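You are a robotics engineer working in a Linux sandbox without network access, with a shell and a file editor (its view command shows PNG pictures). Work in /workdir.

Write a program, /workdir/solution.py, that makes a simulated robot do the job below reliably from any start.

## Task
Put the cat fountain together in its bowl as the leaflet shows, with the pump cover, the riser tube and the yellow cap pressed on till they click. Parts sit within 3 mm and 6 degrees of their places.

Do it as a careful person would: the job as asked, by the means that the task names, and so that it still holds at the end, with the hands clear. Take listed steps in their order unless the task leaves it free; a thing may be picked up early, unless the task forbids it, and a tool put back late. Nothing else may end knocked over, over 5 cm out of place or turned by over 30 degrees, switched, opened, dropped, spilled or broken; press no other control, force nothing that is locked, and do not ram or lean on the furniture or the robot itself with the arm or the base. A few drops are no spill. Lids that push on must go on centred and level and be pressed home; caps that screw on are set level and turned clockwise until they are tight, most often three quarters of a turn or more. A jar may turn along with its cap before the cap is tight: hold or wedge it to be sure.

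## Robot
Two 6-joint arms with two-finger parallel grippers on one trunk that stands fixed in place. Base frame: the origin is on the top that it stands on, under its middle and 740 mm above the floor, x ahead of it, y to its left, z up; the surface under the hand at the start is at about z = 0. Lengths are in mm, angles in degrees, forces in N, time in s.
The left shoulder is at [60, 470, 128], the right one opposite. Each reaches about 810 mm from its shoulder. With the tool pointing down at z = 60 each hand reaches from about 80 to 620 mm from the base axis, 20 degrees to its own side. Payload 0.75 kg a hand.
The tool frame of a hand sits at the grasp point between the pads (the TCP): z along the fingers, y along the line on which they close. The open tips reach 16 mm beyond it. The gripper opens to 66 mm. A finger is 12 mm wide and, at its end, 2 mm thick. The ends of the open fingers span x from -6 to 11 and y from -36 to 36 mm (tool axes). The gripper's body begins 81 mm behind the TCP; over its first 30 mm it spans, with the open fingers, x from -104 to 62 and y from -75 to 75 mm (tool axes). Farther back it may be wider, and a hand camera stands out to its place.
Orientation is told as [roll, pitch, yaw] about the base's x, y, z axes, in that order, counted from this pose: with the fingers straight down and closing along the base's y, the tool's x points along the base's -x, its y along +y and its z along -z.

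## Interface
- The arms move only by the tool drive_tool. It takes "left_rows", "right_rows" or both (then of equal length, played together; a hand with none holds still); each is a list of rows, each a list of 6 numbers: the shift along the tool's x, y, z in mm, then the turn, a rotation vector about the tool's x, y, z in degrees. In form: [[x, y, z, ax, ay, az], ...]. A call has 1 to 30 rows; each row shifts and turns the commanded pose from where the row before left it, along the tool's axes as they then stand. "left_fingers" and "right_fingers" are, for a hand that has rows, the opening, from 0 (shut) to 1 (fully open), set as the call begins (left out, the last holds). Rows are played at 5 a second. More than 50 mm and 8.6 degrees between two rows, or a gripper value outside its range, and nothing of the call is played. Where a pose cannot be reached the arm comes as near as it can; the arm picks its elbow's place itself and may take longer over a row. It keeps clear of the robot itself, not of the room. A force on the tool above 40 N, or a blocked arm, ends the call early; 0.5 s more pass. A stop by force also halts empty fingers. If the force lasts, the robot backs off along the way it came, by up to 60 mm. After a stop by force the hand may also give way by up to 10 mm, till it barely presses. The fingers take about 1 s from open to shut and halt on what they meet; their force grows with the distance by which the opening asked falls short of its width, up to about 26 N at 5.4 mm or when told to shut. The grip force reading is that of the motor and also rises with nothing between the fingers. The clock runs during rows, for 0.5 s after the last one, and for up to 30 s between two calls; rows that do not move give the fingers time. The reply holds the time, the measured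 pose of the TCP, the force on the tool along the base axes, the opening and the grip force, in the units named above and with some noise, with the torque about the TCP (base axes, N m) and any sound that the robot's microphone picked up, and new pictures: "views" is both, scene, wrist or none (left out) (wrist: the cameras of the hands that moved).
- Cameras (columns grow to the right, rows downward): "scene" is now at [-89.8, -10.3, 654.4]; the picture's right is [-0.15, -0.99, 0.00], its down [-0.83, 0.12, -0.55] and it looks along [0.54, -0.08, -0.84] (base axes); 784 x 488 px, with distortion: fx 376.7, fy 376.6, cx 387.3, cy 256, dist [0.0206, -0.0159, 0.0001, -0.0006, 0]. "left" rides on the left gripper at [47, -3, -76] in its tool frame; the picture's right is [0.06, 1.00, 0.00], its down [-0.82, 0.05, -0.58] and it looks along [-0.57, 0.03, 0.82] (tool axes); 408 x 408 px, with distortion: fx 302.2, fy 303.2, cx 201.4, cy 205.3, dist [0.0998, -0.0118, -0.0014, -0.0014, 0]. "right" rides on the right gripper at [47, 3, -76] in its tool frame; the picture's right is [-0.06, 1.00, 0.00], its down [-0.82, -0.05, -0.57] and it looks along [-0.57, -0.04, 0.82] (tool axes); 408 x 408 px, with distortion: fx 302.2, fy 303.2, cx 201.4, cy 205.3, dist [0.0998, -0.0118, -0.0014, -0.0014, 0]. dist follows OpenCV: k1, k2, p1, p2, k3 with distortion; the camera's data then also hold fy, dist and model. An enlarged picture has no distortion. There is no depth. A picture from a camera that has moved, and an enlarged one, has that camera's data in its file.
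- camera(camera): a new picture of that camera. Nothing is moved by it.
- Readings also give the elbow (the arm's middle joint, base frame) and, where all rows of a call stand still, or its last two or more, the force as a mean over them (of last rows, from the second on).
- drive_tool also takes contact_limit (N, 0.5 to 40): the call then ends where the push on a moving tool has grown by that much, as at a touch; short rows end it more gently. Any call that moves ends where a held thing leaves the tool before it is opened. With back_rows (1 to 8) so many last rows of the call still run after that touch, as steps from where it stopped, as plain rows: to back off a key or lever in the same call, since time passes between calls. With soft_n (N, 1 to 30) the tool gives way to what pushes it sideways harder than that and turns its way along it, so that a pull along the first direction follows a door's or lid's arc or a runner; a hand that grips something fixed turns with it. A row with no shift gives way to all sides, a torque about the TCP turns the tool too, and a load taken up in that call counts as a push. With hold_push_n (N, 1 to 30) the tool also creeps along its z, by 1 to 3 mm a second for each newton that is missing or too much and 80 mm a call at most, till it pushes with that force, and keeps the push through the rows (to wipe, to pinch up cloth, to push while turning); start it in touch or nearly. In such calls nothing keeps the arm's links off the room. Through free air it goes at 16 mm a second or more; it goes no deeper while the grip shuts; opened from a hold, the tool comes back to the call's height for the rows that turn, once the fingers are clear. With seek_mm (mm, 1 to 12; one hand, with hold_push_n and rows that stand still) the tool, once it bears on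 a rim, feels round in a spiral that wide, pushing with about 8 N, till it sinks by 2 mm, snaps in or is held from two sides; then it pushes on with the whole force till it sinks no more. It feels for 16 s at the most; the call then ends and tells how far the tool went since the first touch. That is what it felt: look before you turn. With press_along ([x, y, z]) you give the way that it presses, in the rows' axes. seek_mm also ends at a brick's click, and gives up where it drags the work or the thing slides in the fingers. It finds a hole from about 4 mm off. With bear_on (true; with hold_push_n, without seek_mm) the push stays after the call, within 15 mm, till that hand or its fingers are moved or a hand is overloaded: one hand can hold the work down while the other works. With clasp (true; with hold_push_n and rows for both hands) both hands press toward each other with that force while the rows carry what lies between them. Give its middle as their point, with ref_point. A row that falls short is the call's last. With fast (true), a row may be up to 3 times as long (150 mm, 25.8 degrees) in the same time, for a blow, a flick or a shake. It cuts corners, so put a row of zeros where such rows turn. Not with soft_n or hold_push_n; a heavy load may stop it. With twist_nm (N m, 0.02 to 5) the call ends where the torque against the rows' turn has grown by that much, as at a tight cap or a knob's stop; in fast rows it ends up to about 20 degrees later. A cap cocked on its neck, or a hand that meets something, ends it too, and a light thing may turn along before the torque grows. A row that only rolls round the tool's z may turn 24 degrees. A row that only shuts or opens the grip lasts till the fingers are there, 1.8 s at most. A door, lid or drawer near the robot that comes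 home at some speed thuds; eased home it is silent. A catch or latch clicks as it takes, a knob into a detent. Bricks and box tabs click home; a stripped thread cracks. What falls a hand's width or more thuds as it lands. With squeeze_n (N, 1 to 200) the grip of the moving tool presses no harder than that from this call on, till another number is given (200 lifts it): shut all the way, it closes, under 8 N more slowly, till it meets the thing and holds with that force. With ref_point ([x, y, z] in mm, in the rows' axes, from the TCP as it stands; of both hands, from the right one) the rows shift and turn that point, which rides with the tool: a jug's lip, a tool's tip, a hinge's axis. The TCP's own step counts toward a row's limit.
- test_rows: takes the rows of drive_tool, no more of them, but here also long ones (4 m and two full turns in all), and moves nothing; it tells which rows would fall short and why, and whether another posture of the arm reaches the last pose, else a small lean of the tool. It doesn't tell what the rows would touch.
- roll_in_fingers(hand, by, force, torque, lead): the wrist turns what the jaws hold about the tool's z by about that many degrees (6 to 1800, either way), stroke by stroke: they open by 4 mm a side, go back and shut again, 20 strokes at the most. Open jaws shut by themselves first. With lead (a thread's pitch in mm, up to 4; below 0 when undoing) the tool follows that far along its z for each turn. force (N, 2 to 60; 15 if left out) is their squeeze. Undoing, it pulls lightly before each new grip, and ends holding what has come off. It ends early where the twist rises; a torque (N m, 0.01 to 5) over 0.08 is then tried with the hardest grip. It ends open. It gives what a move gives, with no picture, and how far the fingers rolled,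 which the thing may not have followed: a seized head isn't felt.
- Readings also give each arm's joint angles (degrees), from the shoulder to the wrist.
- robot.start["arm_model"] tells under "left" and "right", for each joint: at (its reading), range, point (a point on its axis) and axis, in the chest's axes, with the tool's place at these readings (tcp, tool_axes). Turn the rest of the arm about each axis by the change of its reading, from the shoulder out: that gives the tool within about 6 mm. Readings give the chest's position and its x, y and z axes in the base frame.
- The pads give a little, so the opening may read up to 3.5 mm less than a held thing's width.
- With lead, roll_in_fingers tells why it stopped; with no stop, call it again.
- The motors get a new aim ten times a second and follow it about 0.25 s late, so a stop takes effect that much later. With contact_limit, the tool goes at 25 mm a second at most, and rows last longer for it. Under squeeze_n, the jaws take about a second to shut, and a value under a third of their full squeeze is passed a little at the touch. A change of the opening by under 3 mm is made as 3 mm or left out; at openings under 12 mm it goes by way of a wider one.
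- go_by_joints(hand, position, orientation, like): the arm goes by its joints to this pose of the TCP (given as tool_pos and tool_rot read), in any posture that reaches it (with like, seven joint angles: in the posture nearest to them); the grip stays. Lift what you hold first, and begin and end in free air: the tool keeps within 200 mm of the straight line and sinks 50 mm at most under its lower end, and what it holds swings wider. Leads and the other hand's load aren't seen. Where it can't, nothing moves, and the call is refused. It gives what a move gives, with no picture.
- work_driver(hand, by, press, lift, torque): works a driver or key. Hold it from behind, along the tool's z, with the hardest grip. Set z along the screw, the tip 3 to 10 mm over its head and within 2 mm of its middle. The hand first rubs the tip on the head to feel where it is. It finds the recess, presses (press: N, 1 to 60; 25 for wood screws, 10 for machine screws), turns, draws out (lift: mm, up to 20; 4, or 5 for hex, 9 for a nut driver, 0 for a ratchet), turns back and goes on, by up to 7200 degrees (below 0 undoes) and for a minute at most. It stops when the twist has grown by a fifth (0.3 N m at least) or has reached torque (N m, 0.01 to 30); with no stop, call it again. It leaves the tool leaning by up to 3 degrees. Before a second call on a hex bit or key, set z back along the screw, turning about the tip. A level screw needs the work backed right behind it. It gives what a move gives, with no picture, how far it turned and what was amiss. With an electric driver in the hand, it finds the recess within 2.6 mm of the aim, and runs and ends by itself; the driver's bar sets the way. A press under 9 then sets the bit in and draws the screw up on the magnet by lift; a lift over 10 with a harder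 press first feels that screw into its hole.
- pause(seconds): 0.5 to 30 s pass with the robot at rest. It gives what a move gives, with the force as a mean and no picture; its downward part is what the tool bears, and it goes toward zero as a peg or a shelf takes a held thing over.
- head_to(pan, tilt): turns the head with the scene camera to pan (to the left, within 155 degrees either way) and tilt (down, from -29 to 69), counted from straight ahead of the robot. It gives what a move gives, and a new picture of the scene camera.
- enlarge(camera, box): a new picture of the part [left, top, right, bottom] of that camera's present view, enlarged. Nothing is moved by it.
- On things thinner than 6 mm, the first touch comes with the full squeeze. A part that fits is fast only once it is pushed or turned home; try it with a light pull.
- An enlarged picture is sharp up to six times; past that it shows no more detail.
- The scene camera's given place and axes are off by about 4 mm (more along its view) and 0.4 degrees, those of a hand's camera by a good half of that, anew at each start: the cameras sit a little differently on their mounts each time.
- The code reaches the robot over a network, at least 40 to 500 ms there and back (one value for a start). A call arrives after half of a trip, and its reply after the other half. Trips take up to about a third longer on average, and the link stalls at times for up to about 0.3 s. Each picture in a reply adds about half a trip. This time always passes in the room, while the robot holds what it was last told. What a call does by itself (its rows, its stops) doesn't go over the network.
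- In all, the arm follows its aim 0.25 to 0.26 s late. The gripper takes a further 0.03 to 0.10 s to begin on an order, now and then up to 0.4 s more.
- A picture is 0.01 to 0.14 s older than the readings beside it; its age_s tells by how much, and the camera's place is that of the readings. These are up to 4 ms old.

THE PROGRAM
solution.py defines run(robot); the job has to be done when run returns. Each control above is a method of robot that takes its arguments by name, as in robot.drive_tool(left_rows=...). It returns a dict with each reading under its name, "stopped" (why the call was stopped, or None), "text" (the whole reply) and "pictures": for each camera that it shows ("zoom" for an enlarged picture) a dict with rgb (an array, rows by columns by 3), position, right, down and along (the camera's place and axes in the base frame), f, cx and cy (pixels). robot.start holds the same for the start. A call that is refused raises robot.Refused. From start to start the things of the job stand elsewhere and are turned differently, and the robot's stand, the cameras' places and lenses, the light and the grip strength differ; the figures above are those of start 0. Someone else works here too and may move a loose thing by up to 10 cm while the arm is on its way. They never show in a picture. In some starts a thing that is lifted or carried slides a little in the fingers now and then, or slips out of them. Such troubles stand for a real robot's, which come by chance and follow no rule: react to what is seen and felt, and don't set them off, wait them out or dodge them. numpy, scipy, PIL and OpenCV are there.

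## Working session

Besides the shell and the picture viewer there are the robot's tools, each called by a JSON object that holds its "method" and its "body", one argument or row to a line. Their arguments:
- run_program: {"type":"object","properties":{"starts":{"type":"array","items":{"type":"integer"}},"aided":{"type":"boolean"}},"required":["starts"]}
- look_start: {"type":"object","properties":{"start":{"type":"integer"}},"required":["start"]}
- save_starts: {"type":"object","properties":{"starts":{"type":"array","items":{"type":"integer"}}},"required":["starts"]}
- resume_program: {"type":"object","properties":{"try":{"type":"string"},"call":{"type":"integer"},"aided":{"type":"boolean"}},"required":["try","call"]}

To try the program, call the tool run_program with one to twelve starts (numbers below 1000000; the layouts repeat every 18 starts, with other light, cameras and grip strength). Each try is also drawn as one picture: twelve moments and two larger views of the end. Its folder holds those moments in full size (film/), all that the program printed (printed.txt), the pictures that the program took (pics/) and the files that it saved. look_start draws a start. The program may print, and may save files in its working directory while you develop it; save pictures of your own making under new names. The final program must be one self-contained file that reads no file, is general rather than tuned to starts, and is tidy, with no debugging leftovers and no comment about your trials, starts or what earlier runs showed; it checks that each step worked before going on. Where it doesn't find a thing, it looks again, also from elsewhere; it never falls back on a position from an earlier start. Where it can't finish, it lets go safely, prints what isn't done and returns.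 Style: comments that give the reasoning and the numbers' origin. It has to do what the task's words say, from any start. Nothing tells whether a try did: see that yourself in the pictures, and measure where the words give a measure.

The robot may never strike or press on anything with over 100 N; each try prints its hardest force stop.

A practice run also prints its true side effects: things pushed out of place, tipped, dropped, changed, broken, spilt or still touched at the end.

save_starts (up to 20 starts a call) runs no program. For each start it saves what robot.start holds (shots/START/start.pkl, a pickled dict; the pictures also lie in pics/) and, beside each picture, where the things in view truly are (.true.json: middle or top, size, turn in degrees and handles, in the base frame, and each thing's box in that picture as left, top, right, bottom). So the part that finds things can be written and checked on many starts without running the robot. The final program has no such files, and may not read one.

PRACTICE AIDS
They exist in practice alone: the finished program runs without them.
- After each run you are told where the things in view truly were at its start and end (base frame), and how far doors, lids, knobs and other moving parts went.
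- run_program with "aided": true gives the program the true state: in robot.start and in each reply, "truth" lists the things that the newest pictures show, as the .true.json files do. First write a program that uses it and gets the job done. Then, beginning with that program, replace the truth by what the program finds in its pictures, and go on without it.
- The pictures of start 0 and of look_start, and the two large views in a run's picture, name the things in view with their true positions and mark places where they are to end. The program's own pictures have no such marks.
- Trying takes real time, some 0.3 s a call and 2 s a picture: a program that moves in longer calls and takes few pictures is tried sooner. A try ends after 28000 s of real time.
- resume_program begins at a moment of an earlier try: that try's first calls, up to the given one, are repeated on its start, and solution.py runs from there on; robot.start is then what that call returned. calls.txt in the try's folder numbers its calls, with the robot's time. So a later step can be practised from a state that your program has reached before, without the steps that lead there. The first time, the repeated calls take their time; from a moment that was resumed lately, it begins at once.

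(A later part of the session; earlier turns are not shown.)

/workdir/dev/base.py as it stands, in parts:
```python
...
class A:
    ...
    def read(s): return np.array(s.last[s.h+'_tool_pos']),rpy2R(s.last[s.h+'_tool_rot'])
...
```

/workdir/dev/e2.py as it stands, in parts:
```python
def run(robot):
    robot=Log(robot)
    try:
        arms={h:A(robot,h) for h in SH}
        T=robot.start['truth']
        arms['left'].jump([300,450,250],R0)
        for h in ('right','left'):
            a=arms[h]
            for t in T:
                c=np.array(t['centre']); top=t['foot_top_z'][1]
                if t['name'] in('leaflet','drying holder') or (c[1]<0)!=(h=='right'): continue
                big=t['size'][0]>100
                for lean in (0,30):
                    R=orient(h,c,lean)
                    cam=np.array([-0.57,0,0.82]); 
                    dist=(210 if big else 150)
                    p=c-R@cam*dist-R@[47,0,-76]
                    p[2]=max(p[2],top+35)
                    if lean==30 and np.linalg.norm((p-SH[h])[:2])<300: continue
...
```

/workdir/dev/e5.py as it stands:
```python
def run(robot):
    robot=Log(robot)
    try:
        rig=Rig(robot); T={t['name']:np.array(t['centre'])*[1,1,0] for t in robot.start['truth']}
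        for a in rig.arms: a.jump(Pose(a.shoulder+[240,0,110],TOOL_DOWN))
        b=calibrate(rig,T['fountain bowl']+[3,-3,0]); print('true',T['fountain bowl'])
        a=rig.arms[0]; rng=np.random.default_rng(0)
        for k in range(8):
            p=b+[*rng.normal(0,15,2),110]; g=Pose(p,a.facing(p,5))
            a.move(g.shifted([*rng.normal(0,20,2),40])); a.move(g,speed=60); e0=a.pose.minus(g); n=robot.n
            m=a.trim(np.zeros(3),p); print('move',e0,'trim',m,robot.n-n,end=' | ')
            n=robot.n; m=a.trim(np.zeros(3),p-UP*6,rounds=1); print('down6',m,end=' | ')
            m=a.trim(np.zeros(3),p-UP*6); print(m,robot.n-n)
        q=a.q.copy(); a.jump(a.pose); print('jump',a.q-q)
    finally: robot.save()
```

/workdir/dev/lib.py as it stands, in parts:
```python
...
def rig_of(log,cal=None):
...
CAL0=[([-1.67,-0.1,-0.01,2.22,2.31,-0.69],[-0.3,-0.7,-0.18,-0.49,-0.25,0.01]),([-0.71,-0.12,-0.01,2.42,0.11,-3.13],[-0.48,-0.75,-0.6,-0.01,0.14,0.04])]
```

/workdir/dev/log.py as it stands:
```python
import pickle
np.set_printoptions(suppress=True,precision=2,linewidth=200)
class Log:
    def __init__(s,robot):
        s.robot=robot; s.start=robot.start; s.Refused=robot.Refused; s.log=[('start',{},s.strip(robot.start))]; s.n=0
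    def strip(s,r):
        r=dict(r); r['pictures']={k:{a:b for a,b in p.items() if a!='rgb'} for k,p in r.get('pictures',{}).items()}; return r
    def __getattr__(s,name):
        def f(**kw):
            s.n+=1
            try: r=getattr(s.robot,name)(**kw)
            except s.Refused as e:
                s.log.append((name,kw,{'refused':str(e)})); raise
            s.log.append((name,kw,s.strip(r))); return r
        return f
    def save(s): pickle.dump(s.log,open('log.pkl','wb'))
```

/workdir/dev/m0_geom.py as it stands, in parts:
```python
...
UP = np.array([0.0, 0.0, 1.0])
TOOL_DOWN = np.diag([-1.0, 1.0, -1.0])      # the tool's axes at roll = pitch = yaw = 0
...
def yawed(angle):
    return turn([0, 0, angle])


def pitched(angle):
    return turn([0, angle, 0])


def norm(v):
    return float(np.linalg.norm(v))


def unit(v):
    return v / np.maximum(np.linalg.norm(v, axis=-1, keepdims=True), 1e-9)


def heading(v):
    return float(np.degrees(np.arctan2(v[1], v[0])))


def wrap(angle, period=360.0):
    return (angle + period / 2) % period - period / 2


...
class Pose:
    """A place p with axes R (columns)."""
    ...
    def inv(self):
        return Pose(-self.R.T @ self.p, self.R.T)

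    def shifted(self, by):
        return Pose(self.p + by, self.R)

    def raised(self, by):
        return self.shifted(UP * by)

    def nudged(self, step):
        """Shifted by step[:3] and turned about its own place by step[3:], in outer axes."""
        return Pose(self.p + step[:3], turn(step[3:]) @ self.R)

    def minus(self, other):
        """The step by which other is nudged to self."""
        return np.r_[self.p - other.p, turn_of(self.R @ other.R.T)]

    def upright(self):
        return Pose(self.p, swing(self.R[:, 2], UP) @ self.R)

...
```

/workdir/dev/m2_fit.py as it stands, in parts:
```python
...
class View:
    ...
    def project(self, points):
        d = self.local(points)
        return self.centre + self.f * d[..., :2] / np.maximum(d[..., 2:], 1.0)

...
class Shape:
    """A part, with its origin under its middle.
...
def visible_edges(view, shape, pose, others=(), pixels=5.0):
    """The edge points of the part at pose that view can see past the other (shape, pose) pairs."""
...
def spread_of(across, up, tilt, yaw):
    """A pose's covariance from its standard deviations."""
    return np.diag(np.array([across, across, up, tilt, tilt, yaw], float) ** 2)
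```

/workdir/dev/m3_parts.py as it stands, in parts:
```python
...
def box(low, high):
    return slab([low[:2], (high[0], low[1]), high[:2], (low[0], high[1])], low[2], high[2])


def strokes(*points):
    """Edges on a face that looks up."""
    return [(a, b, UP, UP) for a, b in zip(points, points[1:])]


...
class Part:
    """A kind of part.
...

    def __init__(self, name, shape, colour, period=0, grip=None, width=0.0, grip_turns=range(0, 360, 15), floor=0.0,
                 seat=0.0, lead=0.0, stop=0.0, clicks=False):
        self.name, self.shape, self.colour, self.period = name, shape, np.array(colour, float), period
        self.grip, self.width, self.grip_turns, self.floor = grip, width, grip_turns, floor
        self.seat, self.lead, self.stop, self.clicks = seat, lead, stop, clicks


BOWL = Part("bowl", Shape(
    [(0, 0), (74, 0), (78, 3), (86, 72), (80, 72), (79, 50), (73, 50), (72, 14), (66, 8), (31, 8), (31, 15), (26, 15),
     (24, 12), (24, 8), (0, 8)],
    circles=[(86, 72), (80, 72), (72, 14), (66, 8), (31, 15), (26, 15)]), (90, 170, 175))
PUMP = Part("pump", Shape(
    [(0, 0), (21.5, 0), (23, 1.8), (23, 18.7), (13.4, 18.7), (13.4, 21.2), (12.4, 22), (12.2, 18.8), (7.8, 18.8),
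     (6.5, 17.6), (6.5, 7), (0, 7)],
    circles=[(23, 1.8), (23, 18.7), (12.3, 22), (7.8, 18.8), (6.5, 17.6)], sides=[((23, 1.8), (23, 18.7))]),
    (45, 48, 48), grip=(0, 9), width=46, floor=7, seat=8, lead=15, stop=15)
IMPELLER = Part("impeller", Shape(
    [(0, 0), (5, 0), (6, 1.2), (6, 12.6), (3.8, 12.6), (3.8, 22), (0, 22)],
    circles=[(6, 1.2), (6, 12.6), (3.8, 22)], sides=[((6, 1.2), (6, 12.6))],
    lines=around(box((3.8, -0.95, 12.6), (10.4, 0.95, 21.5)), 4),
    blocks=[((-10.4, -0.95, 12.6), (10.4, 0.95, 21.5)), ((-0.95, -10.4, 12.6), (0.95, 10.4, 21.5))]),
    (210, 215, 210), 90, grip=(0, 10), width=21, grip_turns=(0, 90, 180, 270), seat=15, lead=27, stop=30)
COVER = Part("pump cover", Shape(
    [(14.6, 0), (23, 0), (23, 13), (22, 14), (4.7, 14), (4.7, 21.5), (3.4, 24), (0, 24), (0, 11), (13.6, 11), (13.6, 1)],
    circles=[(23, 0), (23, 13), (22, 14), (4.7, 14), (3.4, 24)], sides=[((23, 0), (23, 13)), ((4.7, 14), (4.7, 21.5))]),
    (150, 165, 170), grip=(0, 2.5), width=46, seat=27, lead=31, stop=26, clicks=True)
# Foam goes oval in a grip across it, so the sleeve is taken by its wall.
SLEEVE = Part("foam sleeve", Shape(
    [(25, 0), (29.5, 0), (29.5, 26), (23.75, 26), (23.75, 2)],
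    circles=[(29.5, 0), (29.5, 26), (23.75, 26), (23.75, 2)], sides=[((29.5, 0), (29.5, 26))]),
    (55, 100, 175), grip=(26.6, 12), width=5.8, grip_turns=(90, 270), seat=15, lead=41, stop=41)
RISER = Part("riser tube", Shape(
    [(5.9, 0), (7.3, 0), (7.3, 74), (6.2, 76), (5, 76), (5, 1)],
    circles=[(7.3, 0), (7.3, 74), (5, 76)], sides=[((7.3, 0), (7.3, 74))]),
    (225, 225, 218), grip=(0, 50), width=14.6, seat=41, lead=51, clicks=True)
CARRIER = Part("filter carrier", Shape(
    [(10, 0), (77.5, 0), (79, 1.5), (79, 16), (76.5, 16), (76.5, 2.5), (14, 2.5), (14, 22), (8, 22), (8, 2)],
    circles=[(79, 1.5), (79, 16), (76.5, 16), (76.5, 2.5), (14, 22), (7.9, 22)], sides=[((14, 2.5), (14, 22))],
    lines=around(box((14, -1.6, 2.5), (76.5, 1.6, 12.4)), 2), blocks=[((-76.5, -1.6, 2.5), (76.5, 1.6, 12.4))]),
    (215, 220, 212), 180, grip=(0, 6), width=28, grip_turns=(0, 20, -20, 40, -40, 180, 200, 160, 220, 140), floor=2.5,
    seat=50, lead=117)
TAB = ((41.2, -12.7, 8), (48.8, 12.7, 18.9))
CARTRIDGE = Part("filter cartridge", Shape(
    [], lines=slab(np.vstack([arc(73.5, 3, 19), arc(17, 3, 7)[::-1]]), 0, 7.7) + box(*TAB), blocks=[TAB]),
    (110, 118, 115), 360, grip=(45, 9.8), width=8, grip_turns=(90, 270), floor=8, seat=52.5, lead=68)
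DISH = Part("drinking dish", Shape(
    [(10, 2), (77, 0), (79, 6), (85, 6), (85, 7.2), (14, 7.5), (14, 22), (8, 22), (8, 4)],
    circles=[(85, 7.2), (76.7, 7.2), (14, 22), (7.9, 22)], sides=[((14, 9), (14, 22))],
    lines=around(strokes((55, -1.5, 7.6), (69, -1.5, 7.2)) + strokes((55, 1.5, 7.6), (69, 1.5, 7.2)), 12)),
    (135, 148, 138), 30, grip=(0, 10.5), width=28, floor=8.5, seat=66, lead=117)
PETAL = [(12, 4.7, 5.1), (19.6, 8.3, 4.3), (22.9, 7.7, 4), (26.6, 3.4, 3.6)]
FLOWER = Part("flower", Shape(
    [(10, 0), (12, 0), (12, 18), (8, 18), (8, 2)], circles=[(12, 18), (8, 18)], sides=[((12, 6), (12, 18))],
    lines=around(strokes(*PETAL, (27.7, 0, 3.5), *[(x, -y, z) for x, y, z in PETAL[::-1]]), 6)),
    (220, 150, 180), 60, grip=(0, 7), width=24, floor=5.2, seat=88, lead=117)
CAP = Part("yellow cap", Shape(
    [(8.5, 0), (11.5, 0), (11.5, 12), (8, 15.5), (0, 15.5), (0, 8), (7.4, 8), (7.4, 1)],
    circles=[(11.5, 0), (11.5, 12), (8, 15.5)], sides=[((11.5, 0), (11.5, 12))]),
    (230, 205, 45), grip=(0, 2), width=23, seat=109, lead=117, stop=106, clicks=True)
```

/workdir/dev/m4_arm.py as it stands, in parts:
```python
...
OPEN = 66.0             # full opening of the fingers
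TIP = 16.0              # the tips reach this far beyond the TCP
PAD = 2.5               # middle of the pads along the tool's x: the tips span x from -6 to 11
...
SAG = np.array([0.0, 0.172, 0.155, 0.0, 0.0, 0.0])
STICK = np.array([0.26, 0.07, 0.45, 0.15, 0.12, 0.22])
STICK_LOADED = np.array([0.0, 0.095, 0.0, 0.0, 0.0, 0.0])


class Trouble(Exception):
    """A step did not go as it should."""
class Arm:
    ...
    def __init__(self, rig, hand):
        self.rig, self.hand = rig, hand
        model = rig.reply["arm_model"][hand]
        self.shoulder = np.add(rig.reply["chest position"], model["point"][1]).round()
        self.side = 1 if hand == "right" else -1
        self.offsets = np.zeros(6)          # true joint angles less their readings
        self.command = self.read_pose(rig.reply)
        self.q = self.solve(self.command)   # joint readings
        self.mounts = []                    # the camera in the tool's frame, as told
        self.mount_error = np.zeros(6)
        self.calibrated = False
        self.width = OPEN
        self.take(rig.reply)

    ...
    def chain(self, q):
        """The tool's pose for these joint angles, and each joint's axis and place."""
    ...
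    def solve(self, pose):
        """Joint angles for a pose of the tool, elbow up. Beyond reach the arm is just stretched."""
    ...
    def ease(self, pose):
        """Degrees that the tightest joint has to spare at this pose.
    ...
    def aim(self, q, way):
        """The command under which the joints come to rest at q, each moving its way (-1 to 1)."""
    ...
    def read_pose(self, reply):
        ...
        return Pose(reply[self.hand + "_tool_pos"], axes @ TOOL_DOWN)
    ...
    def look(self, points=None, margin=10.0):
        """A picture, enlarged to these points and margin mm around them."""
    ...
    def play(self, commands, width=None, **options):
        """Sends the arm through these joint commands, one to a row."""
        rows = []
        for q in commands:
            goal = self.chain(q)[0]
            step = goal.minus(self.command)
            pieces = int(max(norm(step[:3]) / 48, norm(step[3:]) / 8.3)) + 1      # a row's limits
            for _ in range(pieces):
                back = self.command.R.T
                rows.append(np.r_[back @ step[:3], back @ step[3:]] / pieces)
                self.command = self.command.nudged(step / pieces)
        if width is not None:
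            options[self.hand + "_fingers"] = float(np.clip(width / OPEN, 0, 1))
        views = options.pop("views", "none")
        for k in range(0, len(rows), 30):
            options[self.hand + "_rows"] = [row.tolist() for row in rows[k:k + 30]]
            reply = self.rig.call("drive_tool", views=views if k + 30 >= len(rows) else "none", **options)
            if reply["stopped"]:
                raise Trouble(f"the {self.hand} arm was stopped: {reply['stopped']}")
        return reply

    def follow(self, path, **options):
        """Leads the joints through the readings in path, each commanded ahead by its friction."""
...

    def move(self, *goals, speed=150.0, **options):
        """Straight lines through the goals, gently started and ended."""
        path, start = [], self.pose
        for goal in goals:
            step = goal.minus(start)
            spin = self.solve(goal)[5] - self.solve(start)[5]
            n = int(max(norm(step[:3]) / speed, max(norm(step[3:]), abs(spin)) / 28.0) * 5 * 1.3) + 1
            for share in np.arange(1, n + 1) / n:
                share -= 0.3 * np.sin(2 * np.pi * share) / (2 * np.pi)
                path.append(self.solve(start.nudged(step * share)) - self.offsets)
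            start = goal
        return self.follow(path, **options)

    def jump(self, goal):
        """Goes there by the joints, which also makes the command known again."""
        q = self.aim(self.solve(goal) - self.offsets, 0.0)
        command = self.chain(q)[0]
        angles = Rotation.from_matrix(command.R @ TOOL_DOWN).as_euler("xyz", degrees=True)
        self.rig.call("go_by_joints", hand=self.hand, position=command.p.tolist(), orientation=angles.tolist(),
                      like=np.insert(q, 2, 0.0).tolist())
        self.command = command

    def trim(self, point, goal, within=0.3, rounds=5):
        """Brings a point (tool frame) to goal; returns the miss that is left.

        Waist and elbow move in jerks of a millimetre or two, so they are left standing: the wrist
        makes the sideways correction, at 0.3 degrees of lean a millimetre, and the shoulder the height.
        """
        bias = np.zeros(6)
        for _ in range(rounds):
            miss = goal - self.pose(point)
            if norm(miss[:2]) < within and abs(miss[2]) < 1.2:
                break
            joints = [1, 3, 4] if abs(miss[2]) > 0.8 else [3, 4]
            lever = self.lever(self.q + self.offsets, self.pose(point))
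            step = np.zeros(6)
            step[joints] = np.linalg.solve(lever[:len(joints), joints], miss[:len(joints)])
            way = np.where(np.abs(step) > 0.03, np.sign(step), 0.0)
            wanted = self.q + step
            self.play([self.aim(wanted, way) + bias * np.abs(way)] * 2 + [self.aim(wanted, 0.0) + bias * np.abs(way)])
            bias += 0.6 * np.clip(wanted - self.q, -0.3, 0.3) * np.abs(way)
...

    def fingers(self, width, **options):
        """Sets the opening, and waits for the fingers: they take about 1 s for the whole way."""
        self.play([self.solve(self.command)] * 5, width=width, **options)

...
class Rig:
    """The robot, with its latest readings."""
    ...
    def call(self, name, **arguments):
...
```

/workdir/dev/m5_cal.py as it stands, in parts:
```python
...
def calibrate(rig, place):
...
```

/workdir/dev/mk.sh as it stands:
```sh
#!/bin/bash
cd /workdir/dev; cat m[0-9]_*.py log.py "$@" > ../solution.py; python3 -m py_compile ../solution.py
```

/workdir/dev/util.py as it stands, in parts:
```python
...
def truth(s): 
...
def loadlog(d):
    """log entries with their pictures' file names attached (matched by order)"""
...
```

View /workdir/pics/a.png

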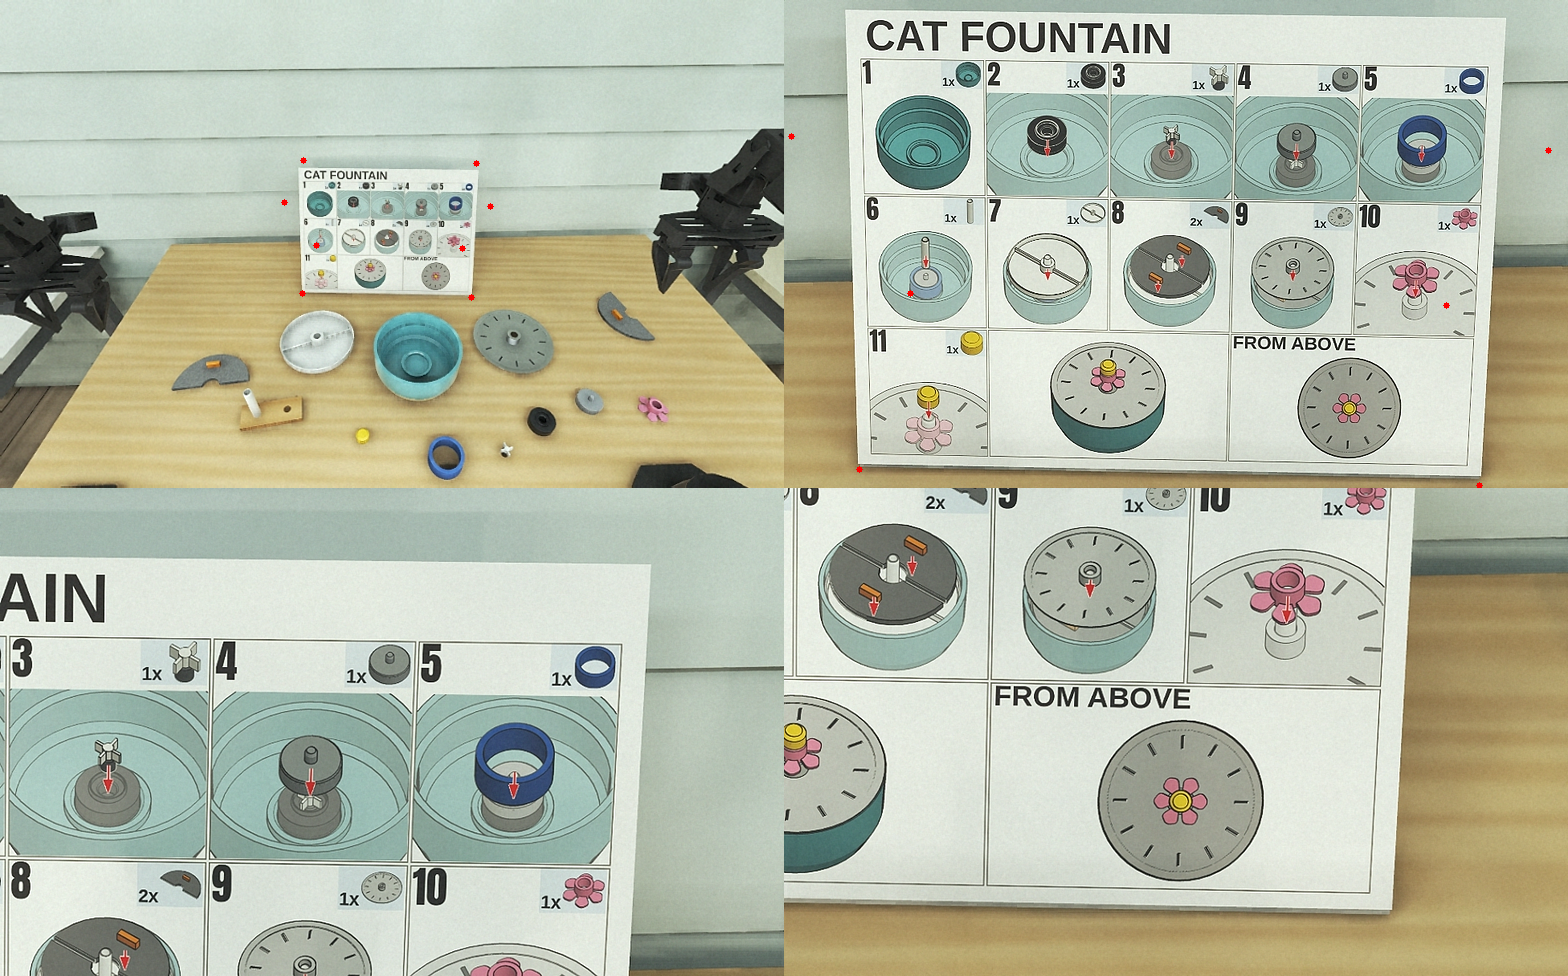

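```bash
cd /workdir/dev; python3 - <<'E'
s=open('m3_parts.py').read()
s=s.replace("grip_turns=range(0, 360, 15)","grip_turns=(0,)").replace("width=21, grip_turns=(0, 90, 180, 270),","width=21,").replace("grip_turns=(0, 20, -20, 40, -40, 180, 200, 160, 220, 140)","grip_turns=(0, 20, -20, 40, -40)")
s=s.replace("grip=(0, 10.5), width=28,","grip=(0, 10.5), width=28, grip_turns=(0, 15),").replace("grip=(0, 7), width=24,","grip=(0, 7), width=24, grip_turns=(0, 15, 30, 45),")
s=s.replace('''        self.seat, self.lead, self.stop, self.clicks = seat, lead, stop, clicks
''','''        self.seat, self.lead, self.stop, self.clicks = seat, lead, stop, clicks

    def alike(self, pose):
        """The poses in which the part looks as at this one."""
        return [pose @ Pose(R=yawed(angle)) for angle in range(0, 360, self.period or 15)]

    def grasp(self, angle, lean):
        """The tool's pose in the part's frame; it leans about the line on which the fingers close."""
        axes = yawed(angle) @ pitched(-lean) @ TOOL_DOWN
        # A leaning tip's lower corner, up to 8.5 mm from the pad's middle, has to clear the floor.
        tips = max(self.grip[1], self.floor + 1.5 + 8.5 * np.sin(np.radians(abs(lean))))
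        depth = min(5.0, (self.shape.height - tips) / 2)
        return Pose([self.grip[0], 0, tips + depth * axes[2, 2] ** 2], axes) @ Pose([-PAD, 0, depth * -axes[2, 2] - TIP])
''')
s=s.rstrip()+'''
# The leaflet's board leans back by 30 degrees from its front edge.
LEAFLET = Part("leaflet", Shape(
    [], lines=strokes((0, -210, 3), (153, -210, 265), (153, 210, 265), (0, 210, 3), (0, -210, 3))), (225, 230, 222), 360)
# The riser stands on a peg of the holder, 26 mm from its middle.
HOLDER = Part("holder", Shape([], lines=box((-29, -22, 0), (81, 22, 12))), (200, 165, 95), 360)


'''
open('m3_parts.py','w').write(s)

s=open('m4_arm.py').read()
a=s.index("    def move(self"); b=s.index("    def fingers(")
s=s[:a]+'''    def move(self, *goals, speed=150.0, **options):
        """Straight lines through the goals, gently started and ended."""
        poses = [self.pose, *goals]
        steps = [b.minus(a) for a, b in zip(poses, goals)]
        spins = np.diff([self.solve(pose)[5] for pose in poses])
        times = np.cumsum([0.0] + [max(norm(step[:3]) / speed, max(norm(step[3:]), abs(spin)) / 28.0, 1e-3)
                                   for step, spin in zip(steps, spins)])
        shares = np.linspace(0, 1, int(times[-1] * 5 * 1.3) + 2)[1:]
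        path = []
        for at in np.interp(shares - 0.3 * np.sin(2 * np.pi * shares) / (2 * np.pi), times / times[-1], range(len(poses))):
            k = min(int(at), len(steps) - 1)
            path.append(self.solve(poses[k].nudged(steps[k] * (at - k))) - self.offsets)
        return self.follow(path, **options)

    def jump(self, goal):
        """Goes there by the joints. Rows count from the command, which only this makes known."""
        q = self.aim(self.solve(goal) - self.offsets, 0.0)
        command = self.chain(q)[0]
        angles = Rotation.from_matrix(command.R @ TOOL_DOWN).as_euler("xyz", degrees=True)
        self.rig.call("go_by_joints", hand=self.hand, position=command.p.tolist(), orientation=angles.tolist(),
                      like=np.insert(q, 2, 0.0).tolist())
        self.command, self.command_known = command, True

    def admits(self, *goals):
        """Whether the robot lets the arm go through these poses, which it does not near its own body."""
        rows, last = [], self.command
        for goal in goals:
            goal = self.chain(self.aim(self.solve(goal) - self.offsets, 0.0))[0]
            step = goal.minus(last)
            rows.append(np.r_[last.R.T @ step[:3], last.R.T @ step[3:]].tolist())
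            last = goal
        return "fall short" not in self.rig.robot.test_rows(**{self.hand + "_rows": rows})["text"]

    def line_up(self, point, goal, within=0.4):
        """Turns the wrist till a dip of the shoulder will take a point (tool frame) to goal.

        Waist and elbow move in jerks of a millimetre or two, so they are left standing. The wrist
        follows small commands with some scatter, so it may need a few goes. Returns the miss.
        """
        command, extra = self.solve(self.command), np.zeros(2)
        for attempt in range(13):
            lever = self.lever(self.q + self.offsets, self.pose(point))[:, [1, 3, 4]]
            step = np.linalg.solve(lever, goal - self.pose(point))[1:]
            miss = step * np.linalg.norm(lever[:, 1:], axis=0)
            off = np.abs(miss) > within + 0.03 * attempt
            if not off.any() or attempt == 12:
                return norm(miss)
            before = self.q[3:5]
            command[3:5] = np.where(off, before + step + np.sign(step) * (0.06 + extra), before)
            self.play([command] * 2)
            extra = np.where(off & (np.abs(self.q[3:5] - before) < 0.07), extra + 0.06, 0.0)

    def dip(self, depth):
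        """Lowers the tool by the shoulder alone, so that it stays lined up."""
        command, q = self.solve(self.command), self.q.copy()
        rate = self.lever(q + self.offsets, self.pose.p)[2, 1]
        commands = []
        for share in (0.0, 0.35, 0.7, 1.0, 1.0):
            command[1] = self.aim(q - np.eye(6)[1] * share * depth / rate, 1.0)[1]
            commands.append(command.copy())
        return self.play(commands)

    def press(self, point, force):
        """Bears straight down on a point with about this force, and lets up again."""
        q = self.q.copy()
        torque = -np.degrees(self.lever(q + self.offsets, point)[2]) * force / 1000
        rest = self.aim(q, 0.0)
        push = self.aim(q, np.clip(torque, -1, 1)) - rest + np.degrees(torque / STIFFNESS)
        reply = self.play([rest + push * share for share in (0.25, 0.45, 0.6, 0.75, 0.9, 1, 1, 1)])
        deepest = self.q.copy()
        self.play([self.aim(deepest, 0.0) + push * share for share in (0.6, 0.3, 0.0)])
        return reply

'''+s[b:]
s=s.replace('''STICK_LOADED = np.array([0.0, 0.095, 0.0, 0.0, 0.0, 0.0])
''','''STICK_LOADED = np.array([0.0, 0.095, 0.0, 0.0, 0.0, 0.0])
STIFFNESS = np.array([43.0, 265.0, 227.0, 10.0, 37.0, 10.0])        # N m a radian, from pushing on the table
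''')
s=s.replace('''        self.command = self.read_pose(rig.reply)
''','''        self.command, self.command_known = self.read_pose(rig.reply), False
''')
s=s.replace('''            if reply["stopped"]:
''','''            if reply["stopped"]:
                self.command, self.command_known = self.chain(self.aim(self.q, 0.0))[0], False
''')
s=s.replace("STICK = np.array([0.26, 0.07, 0.45, 0.15, 0.12, 0.22])","STICK = np.array([0.26, 0.07, 0.45, 0.1, 0.08, 0.22])")
open('m4_arm.py','w').write(s)
E
cat > m6_plan.py <<'E'
# ----------------------------------------------------------------------------
# Planning
# ----------------------------------------------------------------------------

class Thing:
    """A part and where it is."""

    def __init__(self, part, pose):
        self.part, self.pose = part, pose

    @property
    def solid(self):
        return self.part.shape, self.pose


class Relief:
    """A map of how high things reach over the table, each grown sideways by 8 mm."""
    CELL, CORNER = 4.0, np.array([-300.0, -900.0])

    def __init__(self, things):
        self.heights = np.zeros((300, 450), np.float32)
        # The robot's trunk with its foot, and the arms' bases.
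        for x, y, radius, top in ((0, 0, 50, 12), (0, 0, 28, 700), (60, 470, 92, 60), (60, -470, 92, 60)):
            self.cover(ring(radius) + [x, y, 0], top)
        for thing in things:
            pose = thing.pose
            if thing.part is BOWL:
                for a, b in zip(ring(83), np.roll(ring(83), 1, 0)):
                    self.cover(pose([a * 0.96, b * 0.96, b * 1.04, a * 1.04]), BOWL.shape.height)
                self.cover(pose(ring(80)), 15)
            elif thing.part is LEAFLET:
                for x in range(0, 190, 10):
                    self.cover(pose([(x, -210, 0), (x, 210, 0), (x + 10, 210, 0), (x + 10, -210, 0)]), min(1.73 * (x + 10), 265))
            elif thing.part is HOLDER:
                self.cover(pose(HOLDER.shape.corners), 12)
                self.cover(pose(ring(5)), 28)
            else:
                corners = pose(thing.part.shape.corners)
                self.cover(corners, corners[:, 2].max())
        self.heights = cv2.dilate(self.heights, cv2.getStructuringElement(cv2.MORPH_ELLIPSE, (5, 5)))

    def cells(self, points):
        return np.clip(np.round((points[..., :2] - self.CORNER) / self.CELL).astype(np.int32), 0, np.array(self.heights.shape) - 1)

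    def cover(self, points, top):
        layer = np.zeros_like(self.heights)
        cv2.fillConvexPoly(layer, cv2.convexHull(self.cells(points)[:, ::-1].astype(np.int32)), float(top))
        np.maximum(self.heights, layer, out=self.heights)

    def under(self, points):
        i, j = np.moveaxis(self.cells(points), -1, 0)
        return self.heights[i, j]

    def clearance(self, points):
        return float((points[:, 2] - self.under(points)).min())


def ring(radius):
    a = np.radians(np.arange(0, 360, 15))
    return radius * np.column_stack([np.cos(a), np.sin(a), 0 * a])


def finger_points(width):
    return np.array([(x, side * (width / 2 + y), z) for side in (-1, 1)
                     for xs, y, z in (((-6, 11), 2, TIP), ((-9, 16), 11, -12)) for x in xs])


def hand_points(width):
    """Points on the hand above the fingers' ends: their roots, the camera, the body and the wrist."""
    roots = [(x, side * (width / 2 + 22), -48) for x in (-14, 10, 34) for side in (-1, 1)]
    camera = [(x, y, -60) for x in (33, 62) for y in (-20, 0, 20)]
    body = [(x, y, -81) for x in np.linspace(-104, 62, 9) for y in np.linspace(-75, 75, 8)]
    wrist = [(x, y, z) for x in (-60, 60) for y in (-40, 0, 40) for z in (-140, -200)]
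    return np.array(roots + camera + body + wrist)


def underside(shape):
    """Points over a part's underside, close enough that the riser cannot pass between them."""
    hull = cv2.convexHull(shape.corners[:, :2].astype(np.float32))
    grid = np.arange(-80.0, 81.0, 16.0)
    return np.vstack([shape.corners] + [(x, y, 0) for x in grid for y in grid if cv2.pointPolygonTest(hull, (x, y), False) > 0])


def travel(arm, goal, things, load=np.zeros((0, 3)), **options):
    """Takes the hand and its load (points in the tool's frame) to goal, over or round the things."""
    if not arm.command_known:
        arm.move(arm.pose.raised(30), speed=60)
        arm.jump(arm.pose)
    relief = Relief(things)
    points = np.vstack([hand_points(arm.width), finger_points(arm.width), load])
    start = arm.pose
    ends = np.array([arm.solve(start), arm.solve(goal)])
    outs = np.array([start.p, goal.p]) - arm.shoulder
    polar = np.array([(norm(out[:2]), heading(out), out[2]) for out in outs])
    shares = np.linspace(0, 1, int(max(norm(goal.p - start.p) / 14, np.abs(ends[1] - ends[0]).max() / 5)) + 3)
    routes = []
    # The hand swings round its shoulder; drawn in or pushed out on the way it may get by lower.
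    for bulge in (0, -60, 60, -120, -200):
        poses = []
        for share in shares:
            radius, azimuth, height = polar[0] + (polar[1] - polar[0]) * share
            place = arm.shoulder + yawed(azimuth) @ [radius + bulge * np.sin(np.pi * share), 0, height]
            poses.append(Pose(place, arm.chain(ends[0] + (ends[1] - ends[0]) * share)[0].R))
        needs = np.array([max(0.0, 12.0 - relief.clearance(pose(points))) for pose in poses])
        # The hand is up two poses (about 25 mm) ahead of each obstacle, and climbs 20 mm a pose.
        apart = np.abs(np.arange(len(poses))[:, None] - np.arange(len(poses)))
        lifts = np.maximum((needs - 20.0 * np.maximum(apart - 2, 0)).max(1), 0.0)
        poses = [pose.raised(lift) for pose, lift in zip(poses, lifts)]
        routes.append((lifts.max() + 0.3 * abs(bulge) + 100.0 * max(0.0, -min(arm.ease(pose) for pose in poses)), poses, lifts))
        if routes[-1][0] < 18:
            break
    _, poses, lifts = min(routes, key=lambda route: route[0])
    if lifts[0] > 3:
        arm.move(poses[0], speed=100)
    if lifts[-1] > 3:
        arm.move(*poses[1:])
        return arm.move(goal, speed=80, **options)
    return arm.move(*poses[1:], **options)


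def park(arm, things):
    """Takes the hand in front of its shoulder, out of the scene camera's way."""
    home = Pose(arm.shoulder + [240, 0, 110], TOOL_DOWN)
    if norm(arm.pose.p - home.p) > 15:
        travel(arm, home, things)


class Plan:
    """A transfer: arm takes the part at source with its tool at grasp (part's frame), and sets it at goal."""

    def __init__(self, cost, arm, grasp, source, goal):
        self.cost, self.arm, self.grasp, self.source, self.goal = cost, arm, grasp, source, goal


def awkwardness(arm, tool, rise, relief, points):
    """How ill a pose of the tool suits the arm, which also has to reach rise mm above it."""
    above = tool.raised(rise)
    if arm.ease(above) < 1 or arm.ease(tool) < 1:
        return np.inf
    room = relief.clearance(tool(points))
    if room < 3:
        return np.inf
    q = arm.solve(tool)
    # A nearly straight elbow steers badly; a rolled wrist only costs time.
    return 0.5 * max(0.0, 55 - arm.solve(above)[2]) + 0.6 * max(0.0, 15 - room) + 0.15 * abs(q[3]) + 0.04 * abs(q[5])


def transfers(arms, thing, goals, rise, others):
    """The ways to bring thing to any of the goals, coming down on it from rise mm above; the best first."""
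    part, relief = thing.part, Relief(others)
    points = hand_points(part.width + 12)
    # The fingers' ends may be close to the table, but not to other things.
    with_fingers = np.vstack([hand_points(opening(part)), finger_points(opening(part)) - [0, 0, 12]])
    plans = []
    for lean in (0, 5, -5, 10, -10, 15, -15, 20, -20, 25, -25, 30, 35, 40):
        if len(plans) > 40 and 0.5 * abs(lean) > min(plan.cost for plan in plans) + 8:
            break
        for arm in arms:
            if max(norm((pose.p - arm.shoulder)[:2]) for pose in (thing.pose, goals[0])) > 650 + 3.5 * abs(lean):
                continue
            for angle in part.grip_turns:
                grasp = part.grasp(angle, lean)
                last, goal = min(((awkwardness(arm, goal @ grasp, rise, relief, points), goal) for goal in goals), key=lambda c: c[0])
                if last < np.inf:
                    for source in part.alike(thing.pose):
                        first = awkwardness(arm, source @ grasp, 70, relief, with_fingers)
                        if first < np.inf:
                            plans.append(Plan(0.5 * abs(lean) + 0.05 * abs(wrap(angle, 90)) + 0.5 * first + last, arm, grasp, source, goal))
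    return sorted(plans, key=lambda plan: plan.cost)


def opening(part):
    return min(part.width + 22, OPEN)


def allowed(plan):
    """Asks the robot about picks near its trunk or the arm's base."""
    arm, tool = plan.arm, plan.source @ plan.grasp
    if norm(tool.p[:2]) > 230 and norm((tool.p - arm.shoulder)[:2]) > 230:
        return True
    out = unit((tool.p - arm.shoulder) * [1, 1, 0])
    before = Pose(arm.shoulder + 260 * out + UP * 80, tool.R)
    # Each pose is tried 4 mm to the worse, for the survey is not exact.
    worse = -4 * (unit(tool.p * [1, 1, 0]) if norm(tool.p[:2]) < 230 else out)
    return arm.admits(before, tool.raised(60).shifted(worse), tool.shifted(worse))


E
cat > m8_job.py <<'E'
# ----------------------------------------------------------------------------
# The job
# ----------------------------------------------------------------------------

# The leaflet's order, and for each part the one in the fountain by which it is lined up.
STEPS = [(PUMP, BOWL), (IMPELLER, PUMP), (COVER, PUMP), (SLEEVE, COVER), (RISER, COVER), (CARRIER, RISER),
         (CARTRIDGE, CARRIER), (CARTRIDGE, CARRIER), (DISH, RISER), (FLOWER, RISER), (CAP, RISER)]


def measure(arm, part, guesses, spread, span, others=(), depths=(0,)):
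    """Fits a part to a close picture of the arm's camera."""
    view = arm.look(np.vstack([guess(part.shape.corners) for guess in guesses]), span + 2)
    along = unit(guesses[0].p - view.pose.p)
    guesses = [guess.shifted(along * depth) for guess in guesses for depth in depths]
    return locate(view, part.shape, guesses, span, spread, [other.solid for other in others], level=False)


def turned(pose, angles):
    return [pose @ Pose(R=yawed(angle)) for angle in angles]


class Job:
    def __init__(self, robot):
        self.rig = Rig(robot)
        self.loose = []         # things on the table
        self.built = []         # the bowl, and the parts that are in it

    @property
    def things(self):
        return self.loose + self.built

    def last(self, part):
        return [thing for thing in self.built if thing.part is part][-1]

    def seats(self, part, under):
        """The poses that are right for the part, which is lined up by the thing under."""
        place = np.r_[under.pose([0, 0, under.part.shape.height])[:2], under.pose.p[2] + part.seat - under.part.seat]
        if part is CARTRIDGE:
            # Half a millimetre out from the rib leaves it the same play all round.
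            sides = [Pose(place, yawed(under.pose.yaw + angle)) @ Pose([0.6, 0, 0]) for angle in (90, 270)]
            taken = [thing.pose.yaw for thing in self.built if thing.part is CARTRIDGE]
            return [side for side in sides if all(abs(wrap(side.yaw - yaw)) > 90 for yaw in taken)]
        if part in (DISH, FLOWER):
            # As on the leaflet, the slots are in line with the rib and the petals with the slots.
            yaw = self.last(CARRIER if part is DISH else DISH).pose.yaw
            return turned(Pose(place), yaw + np.arange(0, 360, 30))
        return turned(Pose(place), range(0, 360, 15))

    def plan(self, thing, goals, rise):
        others = [other for other in self.things if other is not thing]
        return next(filter(allowed, transfers(self.rig.arms, thing, goals, rise, others)[:60]), None)

    def go(self, arm, goal, load=np.zeros((0, 3)), **options):
        for other in self.rig.arms:
            if other is not arm:
                park(other, self.things)
        return travel(arm, goal, self.things, load, **options)

    def sight(self, plan, part, under):
        """Measures the thing under the part's seat, from where the hand will be with the part."""
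        arm = plan.arm
        self.go(arm, (plan.goal @ plan.grasp).raised(part.lead - part.seat + 20), width=OPEN)
        others = [thing for thing in self.built if thing is not under]
        fit = measure(arm, under.part, turned(under.pose, (0, -1.5, 1.5) if under.part.period else (0,)),
                      spread_of(3, 2, 0.7, 2), 5, others, depths=(-2.5, 0, 2.5))
        note("sight", under.part.name, fit, under.pose)
        if fit.share < 0.35:
            raise Trouble(f"the {under.part.name} is not where it was")
        under.pose = fit.pose
        return min(self.seats(part, under), key=lambda seat: abs(wrap(seat.yaw - plan.goal.yaw)))

    def pick(self, plan, thing):
        """Takes the thing and lifts it; returns its pose in the tool's frame."""
        arm, part, pose = plan.arm, thing.part, plan.source
        clear = part.shape.height - part.grip[1] + 12
        self.go(arm, (pose @ plan.grasp).raised(clear + 35), width=OPEN)
        for span, height in ((14, clear), (4, 0)):
            angles = (0,) if not part.period else (0, -3, 3, -6, 6) if height else (0,)
            fit = measure(arm, part, turned(pose, angles), spread_of(5, 4, 0.7, 4), span, depths=(-4, 0, 4) if height else (0,))
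            note("pick", part.name, fit, pose)
            if fit.share < 0.35:
                self.loose.remove(thing)
                raise Trouble(f"the {part.name} is not where it was")
            pose = thing.pose = fit.pose.upright()
            tool = pose @ plan.grasp
            if height:
                arm.move(tool.raised(height), speed=80, width=opening(part))
        arm.move(tool.raised(4), speed=40)
        arm.line_up(np.zeros(3), tool.p, within=0.8)
        arm.dip(arm.pose.p[2] - tool.p[2])
        note("at grip", arm.pose.minus(tool))
        self.loose.remove(thing)
        arm.fingers(0)
        note("width", arm.width, part.width)
        if abs(arm.width + 1 - part.width) > 4:
            raise Trouble(f"the fingers missed the {part.name}")
        held = arm.pose.inv() @ pose
        arm.move(arm.pose.raised(25), speed=50)
        return self.hold(arm, part, held)

    def hold(self, arm, part, held):
        """Measures how the part sits in the fingers now: it may have slid down in them."""
        pose = arm.pose @ held
        fit = measure(arm, part, [pose.shifted(-UP * slide) for slide in (0, 3, 6, -3)], spread_of(2, 3, 2, 2), 3)
        note("hold", part.name, fit, pose)
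        if fit.share < 0.3:
            raise Trouble(f"the {part.name} does not sit in the fingers")
        return arm.pose.inv() @ fit.pose

    def insert(self, arm, part, held, seat):
        lead = part.lead - part.seat
        self.go(arm, (seat @ held.inv()).raised(lead + 20), held(underside(part.shape)))
        held = self.hold(arm, part, held)
        tool = seat @ held.inv()
        arm.move(tool.raised(lead + 5), speed=30)
        miss = arm.line_up(held([part.grip[0] if part is CARTRIDGE else 0, 0, 0]), seat([part.grip[0] if part is CARTRIDGE else 0, 0, lead]))
        above = (arm.pose @ held).p[2] - seat.p[2] - lead
        arm.dip(above + min(3, lead))
        note("lined up", round(miss, 2), round(above, 1), (arm.pose @ held).minus(seat.raised(lead)))
        tips = tool(finger_points(part.width))[:, 2].min() - (seat.p[2] - part.seat)
        short = max(0.0, part.stop + 1 - tips)
        arm.move(tool.raised(short - (0 if short else 2)), speed=25)
        note("down", round(short, 1), (arm.pose @ held).minus(seat), arm.force)
        held = self.hold(arm, part, held)
        note("down", (arm.pose @ held).minus(seat))
        if part.clicks:
            for force in (10, 17, 24, 30):
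                reply = arm.press(arm.pose(held.p), force)
                note("press", force, reply[arm.hand + "_mean force"], (arm.pose @ held).minus(seat), sound(reply))
                if sound(reply):
                    break
        arm.fingers(min(part.width + 10, OPEN))
        arm.move(arm.pose.raised(35), speed=50)
        arm.fingers(OPEN)
        fit = measure(arm, part, [seat.raised(up) for up in (0, 3, 6)], spread_of(2, 3, 2, 3), 3, self.built)
        note("check", part.name, fit, seat)
        self.built.append(Thing(part, fit.pose))

    def add(self, part, under):
        seats = self.seats(part, self.last(under))
        rise = max(part.lead + 20, 130 if self.built[-1].part not in (BOWL, PUMP, IMPELLER, COVER, SLEEVE) else 87) - part.seat
        options = [(self.plan(thing, seats, rise), thing) for thing in self.loose if thing.part is part]
        plan, thing = max(options, key=lambda option: option[0].cost if option[0] else -1)
        if plan is None:
            raise Trouble(f"no plan for the {part.name}")
        note("PLAN", part.name, plan.arm.hand, round(plan.cost), round(180 - plan.grasp.tilt), plan.arm.solve(plan.source @ plan.grasp).round(), plan.arm.solve(plan.goal @ plan.grasp).round())
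        seat = self.sight(plan, part, self.last(under))
        held = self.pick(plan, thing)
        self.insert(plan.arm, part, held, seat)


def sound(reply):
    return [line for line in reply["text"].split("\n") if "sound" in line or "click" in line or "heard" in line]


E
cat > dbg.py <<'E'
DBG=[]; ROBOT=[None]
_locate=locate
def locate(view,shape,guesses,span,spread,others=(),**kw):
    f=_locate(view,shape,guesses,span,spread,others,**kw); LAST[:]=[view,shape,f,others]; return f
LAST=[]
def note(*a):
    out=[]
    for k,x in enumerate(a):
        if isinstance(x,Fit):
            ref=a[k+1] if k+1<len(a) and isinstance(a[k+1],Pose) else x.pose
            out.append('%.2f/%d'%(x.share,x.count)+' d'+str(np.round(x.pose.minus(ref),1)))
            if LAST:
                view,shape,f,others=LAST; im=view.rgb.copy(); im[view.hidden>0]=im[view.hidden>0]*0.7+[0,0,60]
                for u in view.project(x.pose(visible_edges(view,shape,x.pose,others,7.)[0])): cv2.circle(im,tuple(np.round(u*16).astype(int)),18,(255,0,0),-1,cv2.LINE_AA,4)
                im=cv2.resize(im,(300,300),interpolation=cv2.INTER_AREA); t='%d %s %.2f'%(ROBOT[0].n,a[0],x.share)
                cv2.putText(im,t,(3,14),0,0.5,(255,255,255),3); cv2.putText(im,t,(3,14),0,0.5,(200,0,0),1); DBG.append(im)
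        elif isinstance(x,Pose): pass
        elif isinstance(x,np.ndarray): out.append(str(np.round(x,1)))
        else: out.append(str(x))
    print(ROBOT[0].n,' '.join(' '.join(out).split()))
def dump():
    for p in range(0,len(DBG),24):
        ims=DBG[p:p+24]; ims+= [ims[0]*0]*(-len(ims)%6)
        cv2.imwrite('fits%d.jpg'%(p//24),np.vstack([np.hstack(ims[r:r+6]) for r in range(0,len(ims),6)])[...,::-1])
NAMES={'fountain bowl':BOWL,'fountain pump':PUMP,'impeller':IMPELLER,'foam sleeve':SLEEVE,'filter carrier':CARRIER,'filter cartridge':CARTRIDGE,'drinking dish':DISH,'fountain flower':FLOWER,'pump cover':COVER,'riser tube':RISER,'bubbler cap':CAP,'drying holder':HOLDER,'leaflet':LEAFLET}
def true_things(T):
    out=[]
    for t in T:
        p=NAMES[t['name']]; c=np.array([*t['centre'][:2],t['foot_top_z'][0]]); pose=Pose(c,yawed(t['yaw']))
        if p is CARTRIDGE: pose=pose@Pose(R=yawed(90))@Pose([-38.2,0,0])
        if p is HOLDER: pose=pose@Pose([-26,0,0])
        if p is LEAFLET: pose=pose@Pose(R=yawed(90))@Pose([-96.5,0,0])
        out.append(Thing(p,pose))
    return out
E
cat > e8.py <<'E'
def run(robot):
    robot=ROBOT[0]=Log(robot)
    try:
        job=Job(robot); rig=job.rig
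        for a in rig.arms: a.jump(Pose(a.shoulder+[240,0,110],TOOL_DOWN))
        T=true_things(rig.call('head_to',pan=0,tilt=55)['truth'])
        job.built=[t for t in T if t.part is BOWL]; job.loose=[t for t in T if t.part is not BOWL]
        job.built[0].pose=Pose(calibrate(rig,job.built[0].pose.p+[3,-3,0]))
        for part,under in STEPS: job.add(part,under)
        for a in rig.arms: park(a,job.things)
    except Trouble as t: print('TROUBLE',t)
    finally: robot.save(); dump()
E
sed -i '/print(arm.hand, spec/d' m5_cal.py; sed -i 's/    print(place, misses.round(2).*/    note("cal", place, round(misses.max(), 1), len(misses), *[a.offsets for a in rig.arms])/' m5_cal.py
sed -i 's/log.py "\$@"/log.py dbg.py "$@"/' mk.sh; ./mk.sh e8.py
cat > t.py <<'E'
from lib import *
exec(open('dbg.py').read())
import time
log=loadlog('009_start0'); rig=rig_of(log,CAL0); allowed=lambda p:True
for s in range(18):
    job=Job.__new__(Job); job.rig=rig; T=true_things(truth(s))
    job.built=[t for t in T if t.part is BOWL]; job.loose=[t for t in T if t.part is not BOWL]; row=[]; t0=time.time()
    for part,under in STEPS:
        seats=job.seats(part,job.last(under)); rise = max(part.lead + 20, 130 if job.built[-1].part not in (BOWL, PUMP, IMPELLER, COVER, SLEEVE) else 87) - part.seat
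        opts=[(job.plan(t,seats,rise),t) for t in job.loose if t.part is part]
        plan,t=max(opts,key=lambda o:o[0].cost if o[0] else -1)
        row.append('   ----  ' if plan is None else '%s%3d c%-3d'%(plan.arm.hand[0],round(180-plan.grasp.tilt),plan.cost))
        job.loose.remove(t); job.built.append(Thing(part,plan.goal if plan else seats[0]))
    print('%2d'%s,' '.join(row),round(time.time()-t0))
E
python3 t.py
```

```text
Traceback (most recent call last):
  File "/workdir/dev/t.py", line 10, in <module>
    opts=[(job.plan(t,seats,rise),t) for t in job.loose if t.part is part]
           ~~~~~~~~^^^^^^^^^^^^^^
  File "/workdir/dev/m8_job.py", line 51, in plan
    return next(filter(allowed, transfers(self.rig.arms, thing, goals, rise, others)[:60]), None)
  File "/workdir/dev/m6_plan.py", line 185, in allowed
    return arm.admits(before, tool.raised(60).shifted(worse), tool.shifted(worse))
           ~~~~~~~~~~^^^^^^^^^^^^^^^^^^^^^^^^^^^^^^^^^^^^^^^^^^^^^^^^^^^^^^^^^^^^^
  File "/workdir/dev/m4_arm.py", line 207, in admits
    return "fall short" not in self.rig.robot.test_rows(**{self.hand + "_rows": rows})["text"]
                               ^^^^^^^^^^^^^^^^^^^^^^^^
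AttributeError: 'FakeRobot' object has no attribute 'test_rows'
```

```bash
cd /workdir/dev; sed -i 's/; allowed=lambda p:True/; import lib; lib.allowed=lambda p:True/' t.py; cp t.py tplan.py; python3 tplan.py
```

```text
 0 r  0 c0   r  0 c1   r  0 c0   r  0 c0   l 30 c15  l 30 c18  l 25 c20  r  5 c12  r  0 c0   r  0 c0   r  0 c0   1
 1 r  0 c1   r  0 c1   r  0 c0   l  0 c3   l 10 c5   l 10 c8   l 10 c10  r  0 c7   r  5 c4   r  5 c3   l 10 c6   1
 2 r  0 c0   r  0 c1   r  0 c0   l  0 c1   l 10 c5   l 10 c7   l 10 c9   r  0 c6   r  0 c0   r  0 c0   l 10 c5   1
 3 r  0 c0   r  0 c2   r  0 c0   l 15 c14  l 20 c12  l 20 c15  l 15 c17  r  5 c4   r  0 c0   r  0 c0   r  0 c2   1
 4 r  0 c0   l 10 c7   r  0 c0   r  0 c0   l 15 c8   l 15 c11  l 15 c12  r  0 c8   r  0 c0   r  0 c0   l 15 c9   1
 5 r  0 c0   l 25 c32  r  0 c0   r  0 c0   r 30 c17  r 25 c20  r  0 c5      ----   r  0 c0   r  0 c2   l 40 c26  1
 6 r  0 c0   l 10 c9   r  0 c0   r  0 c0   l 15 c8   l 15 c10  l 15 c10  r  0 c5   r  0 c0   r  0 c0   l 15 c13  1
 7 r  0 c0   l 15 c17  r  0 c0   l  0 c0   l  0 c0   l  0 c1   r  0 c6   l  5 c5   r  0 c2   r  0 c2   l  0 c0   1
 8 l 10 c8   l 10 c5   r 10 c7   l  0 c4   l 10 c7   l 10 c9   r  0 c12  l 15 c11  r 15 c10  r 15 c13  l 10 c10  1
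 9 r  0 c0   l 10 c11  r  0 c0   r  0 c4   l 15 c9   l 15 c12  l 10 c13  r  5 c4   r  0 c0   r  0 c6   l 15 c10  1
10 r  0 c0   r  0 c0   r  0 c0   r  0 c0   l 25 c13  l 25 c16  l 25 c21  r  5 c5   r  0 c0   r  0 c0   l 25 c18  1
11 r  0 c0   r  0 c2   r  0 c0   l 25 c21  r 10 c8   r 30 c18  l 25 c30  r  5 c4   r  0 c0   r  0 c0   l 30 c23  1
12 r  0 c0   r  0 c2   r  0 c0   l 20 c21  l 30 c16  l 30 c18  l 25 c24  r  5 c6   r  0 c0   r  0 c0   l 30 c21  1
13 r  0 c0      ----   r  0 c0   r  0 c0   r 20 c14  r 15 c10  l 40 c29  r  0 c3   r  0 c0   r  0 c0   l 40 c29  1
14 r 10 c10  l 15 c13  r 10 c6   r 10 c6   l 20 c10  l 20 c13  l 15 c16  r 25 c25  r 15 c10  r 15 c10  l 20 c12  1
15 r  0 c0      ----   r  0 c0      ----   r  5 c5   r 25 c19  r  5 c4      ----   r  0 c0   r  0 c0   r  0 c2   1
16 r  0 c0   r  0 c6   r  0 c0   r  0 c0   l 35 c20  l 30 c22  l 30 c29  r  0 c6   r  0 c0   r  0 c0   r  0 c1   1
17 r  0 c0   r  0 c0   r  0 c0   l 25 c25  l 30 c20  r 30 c21  l 30 c27  r  0 c4   r  0 c0   r  0 c0   r 10 c9   1
```

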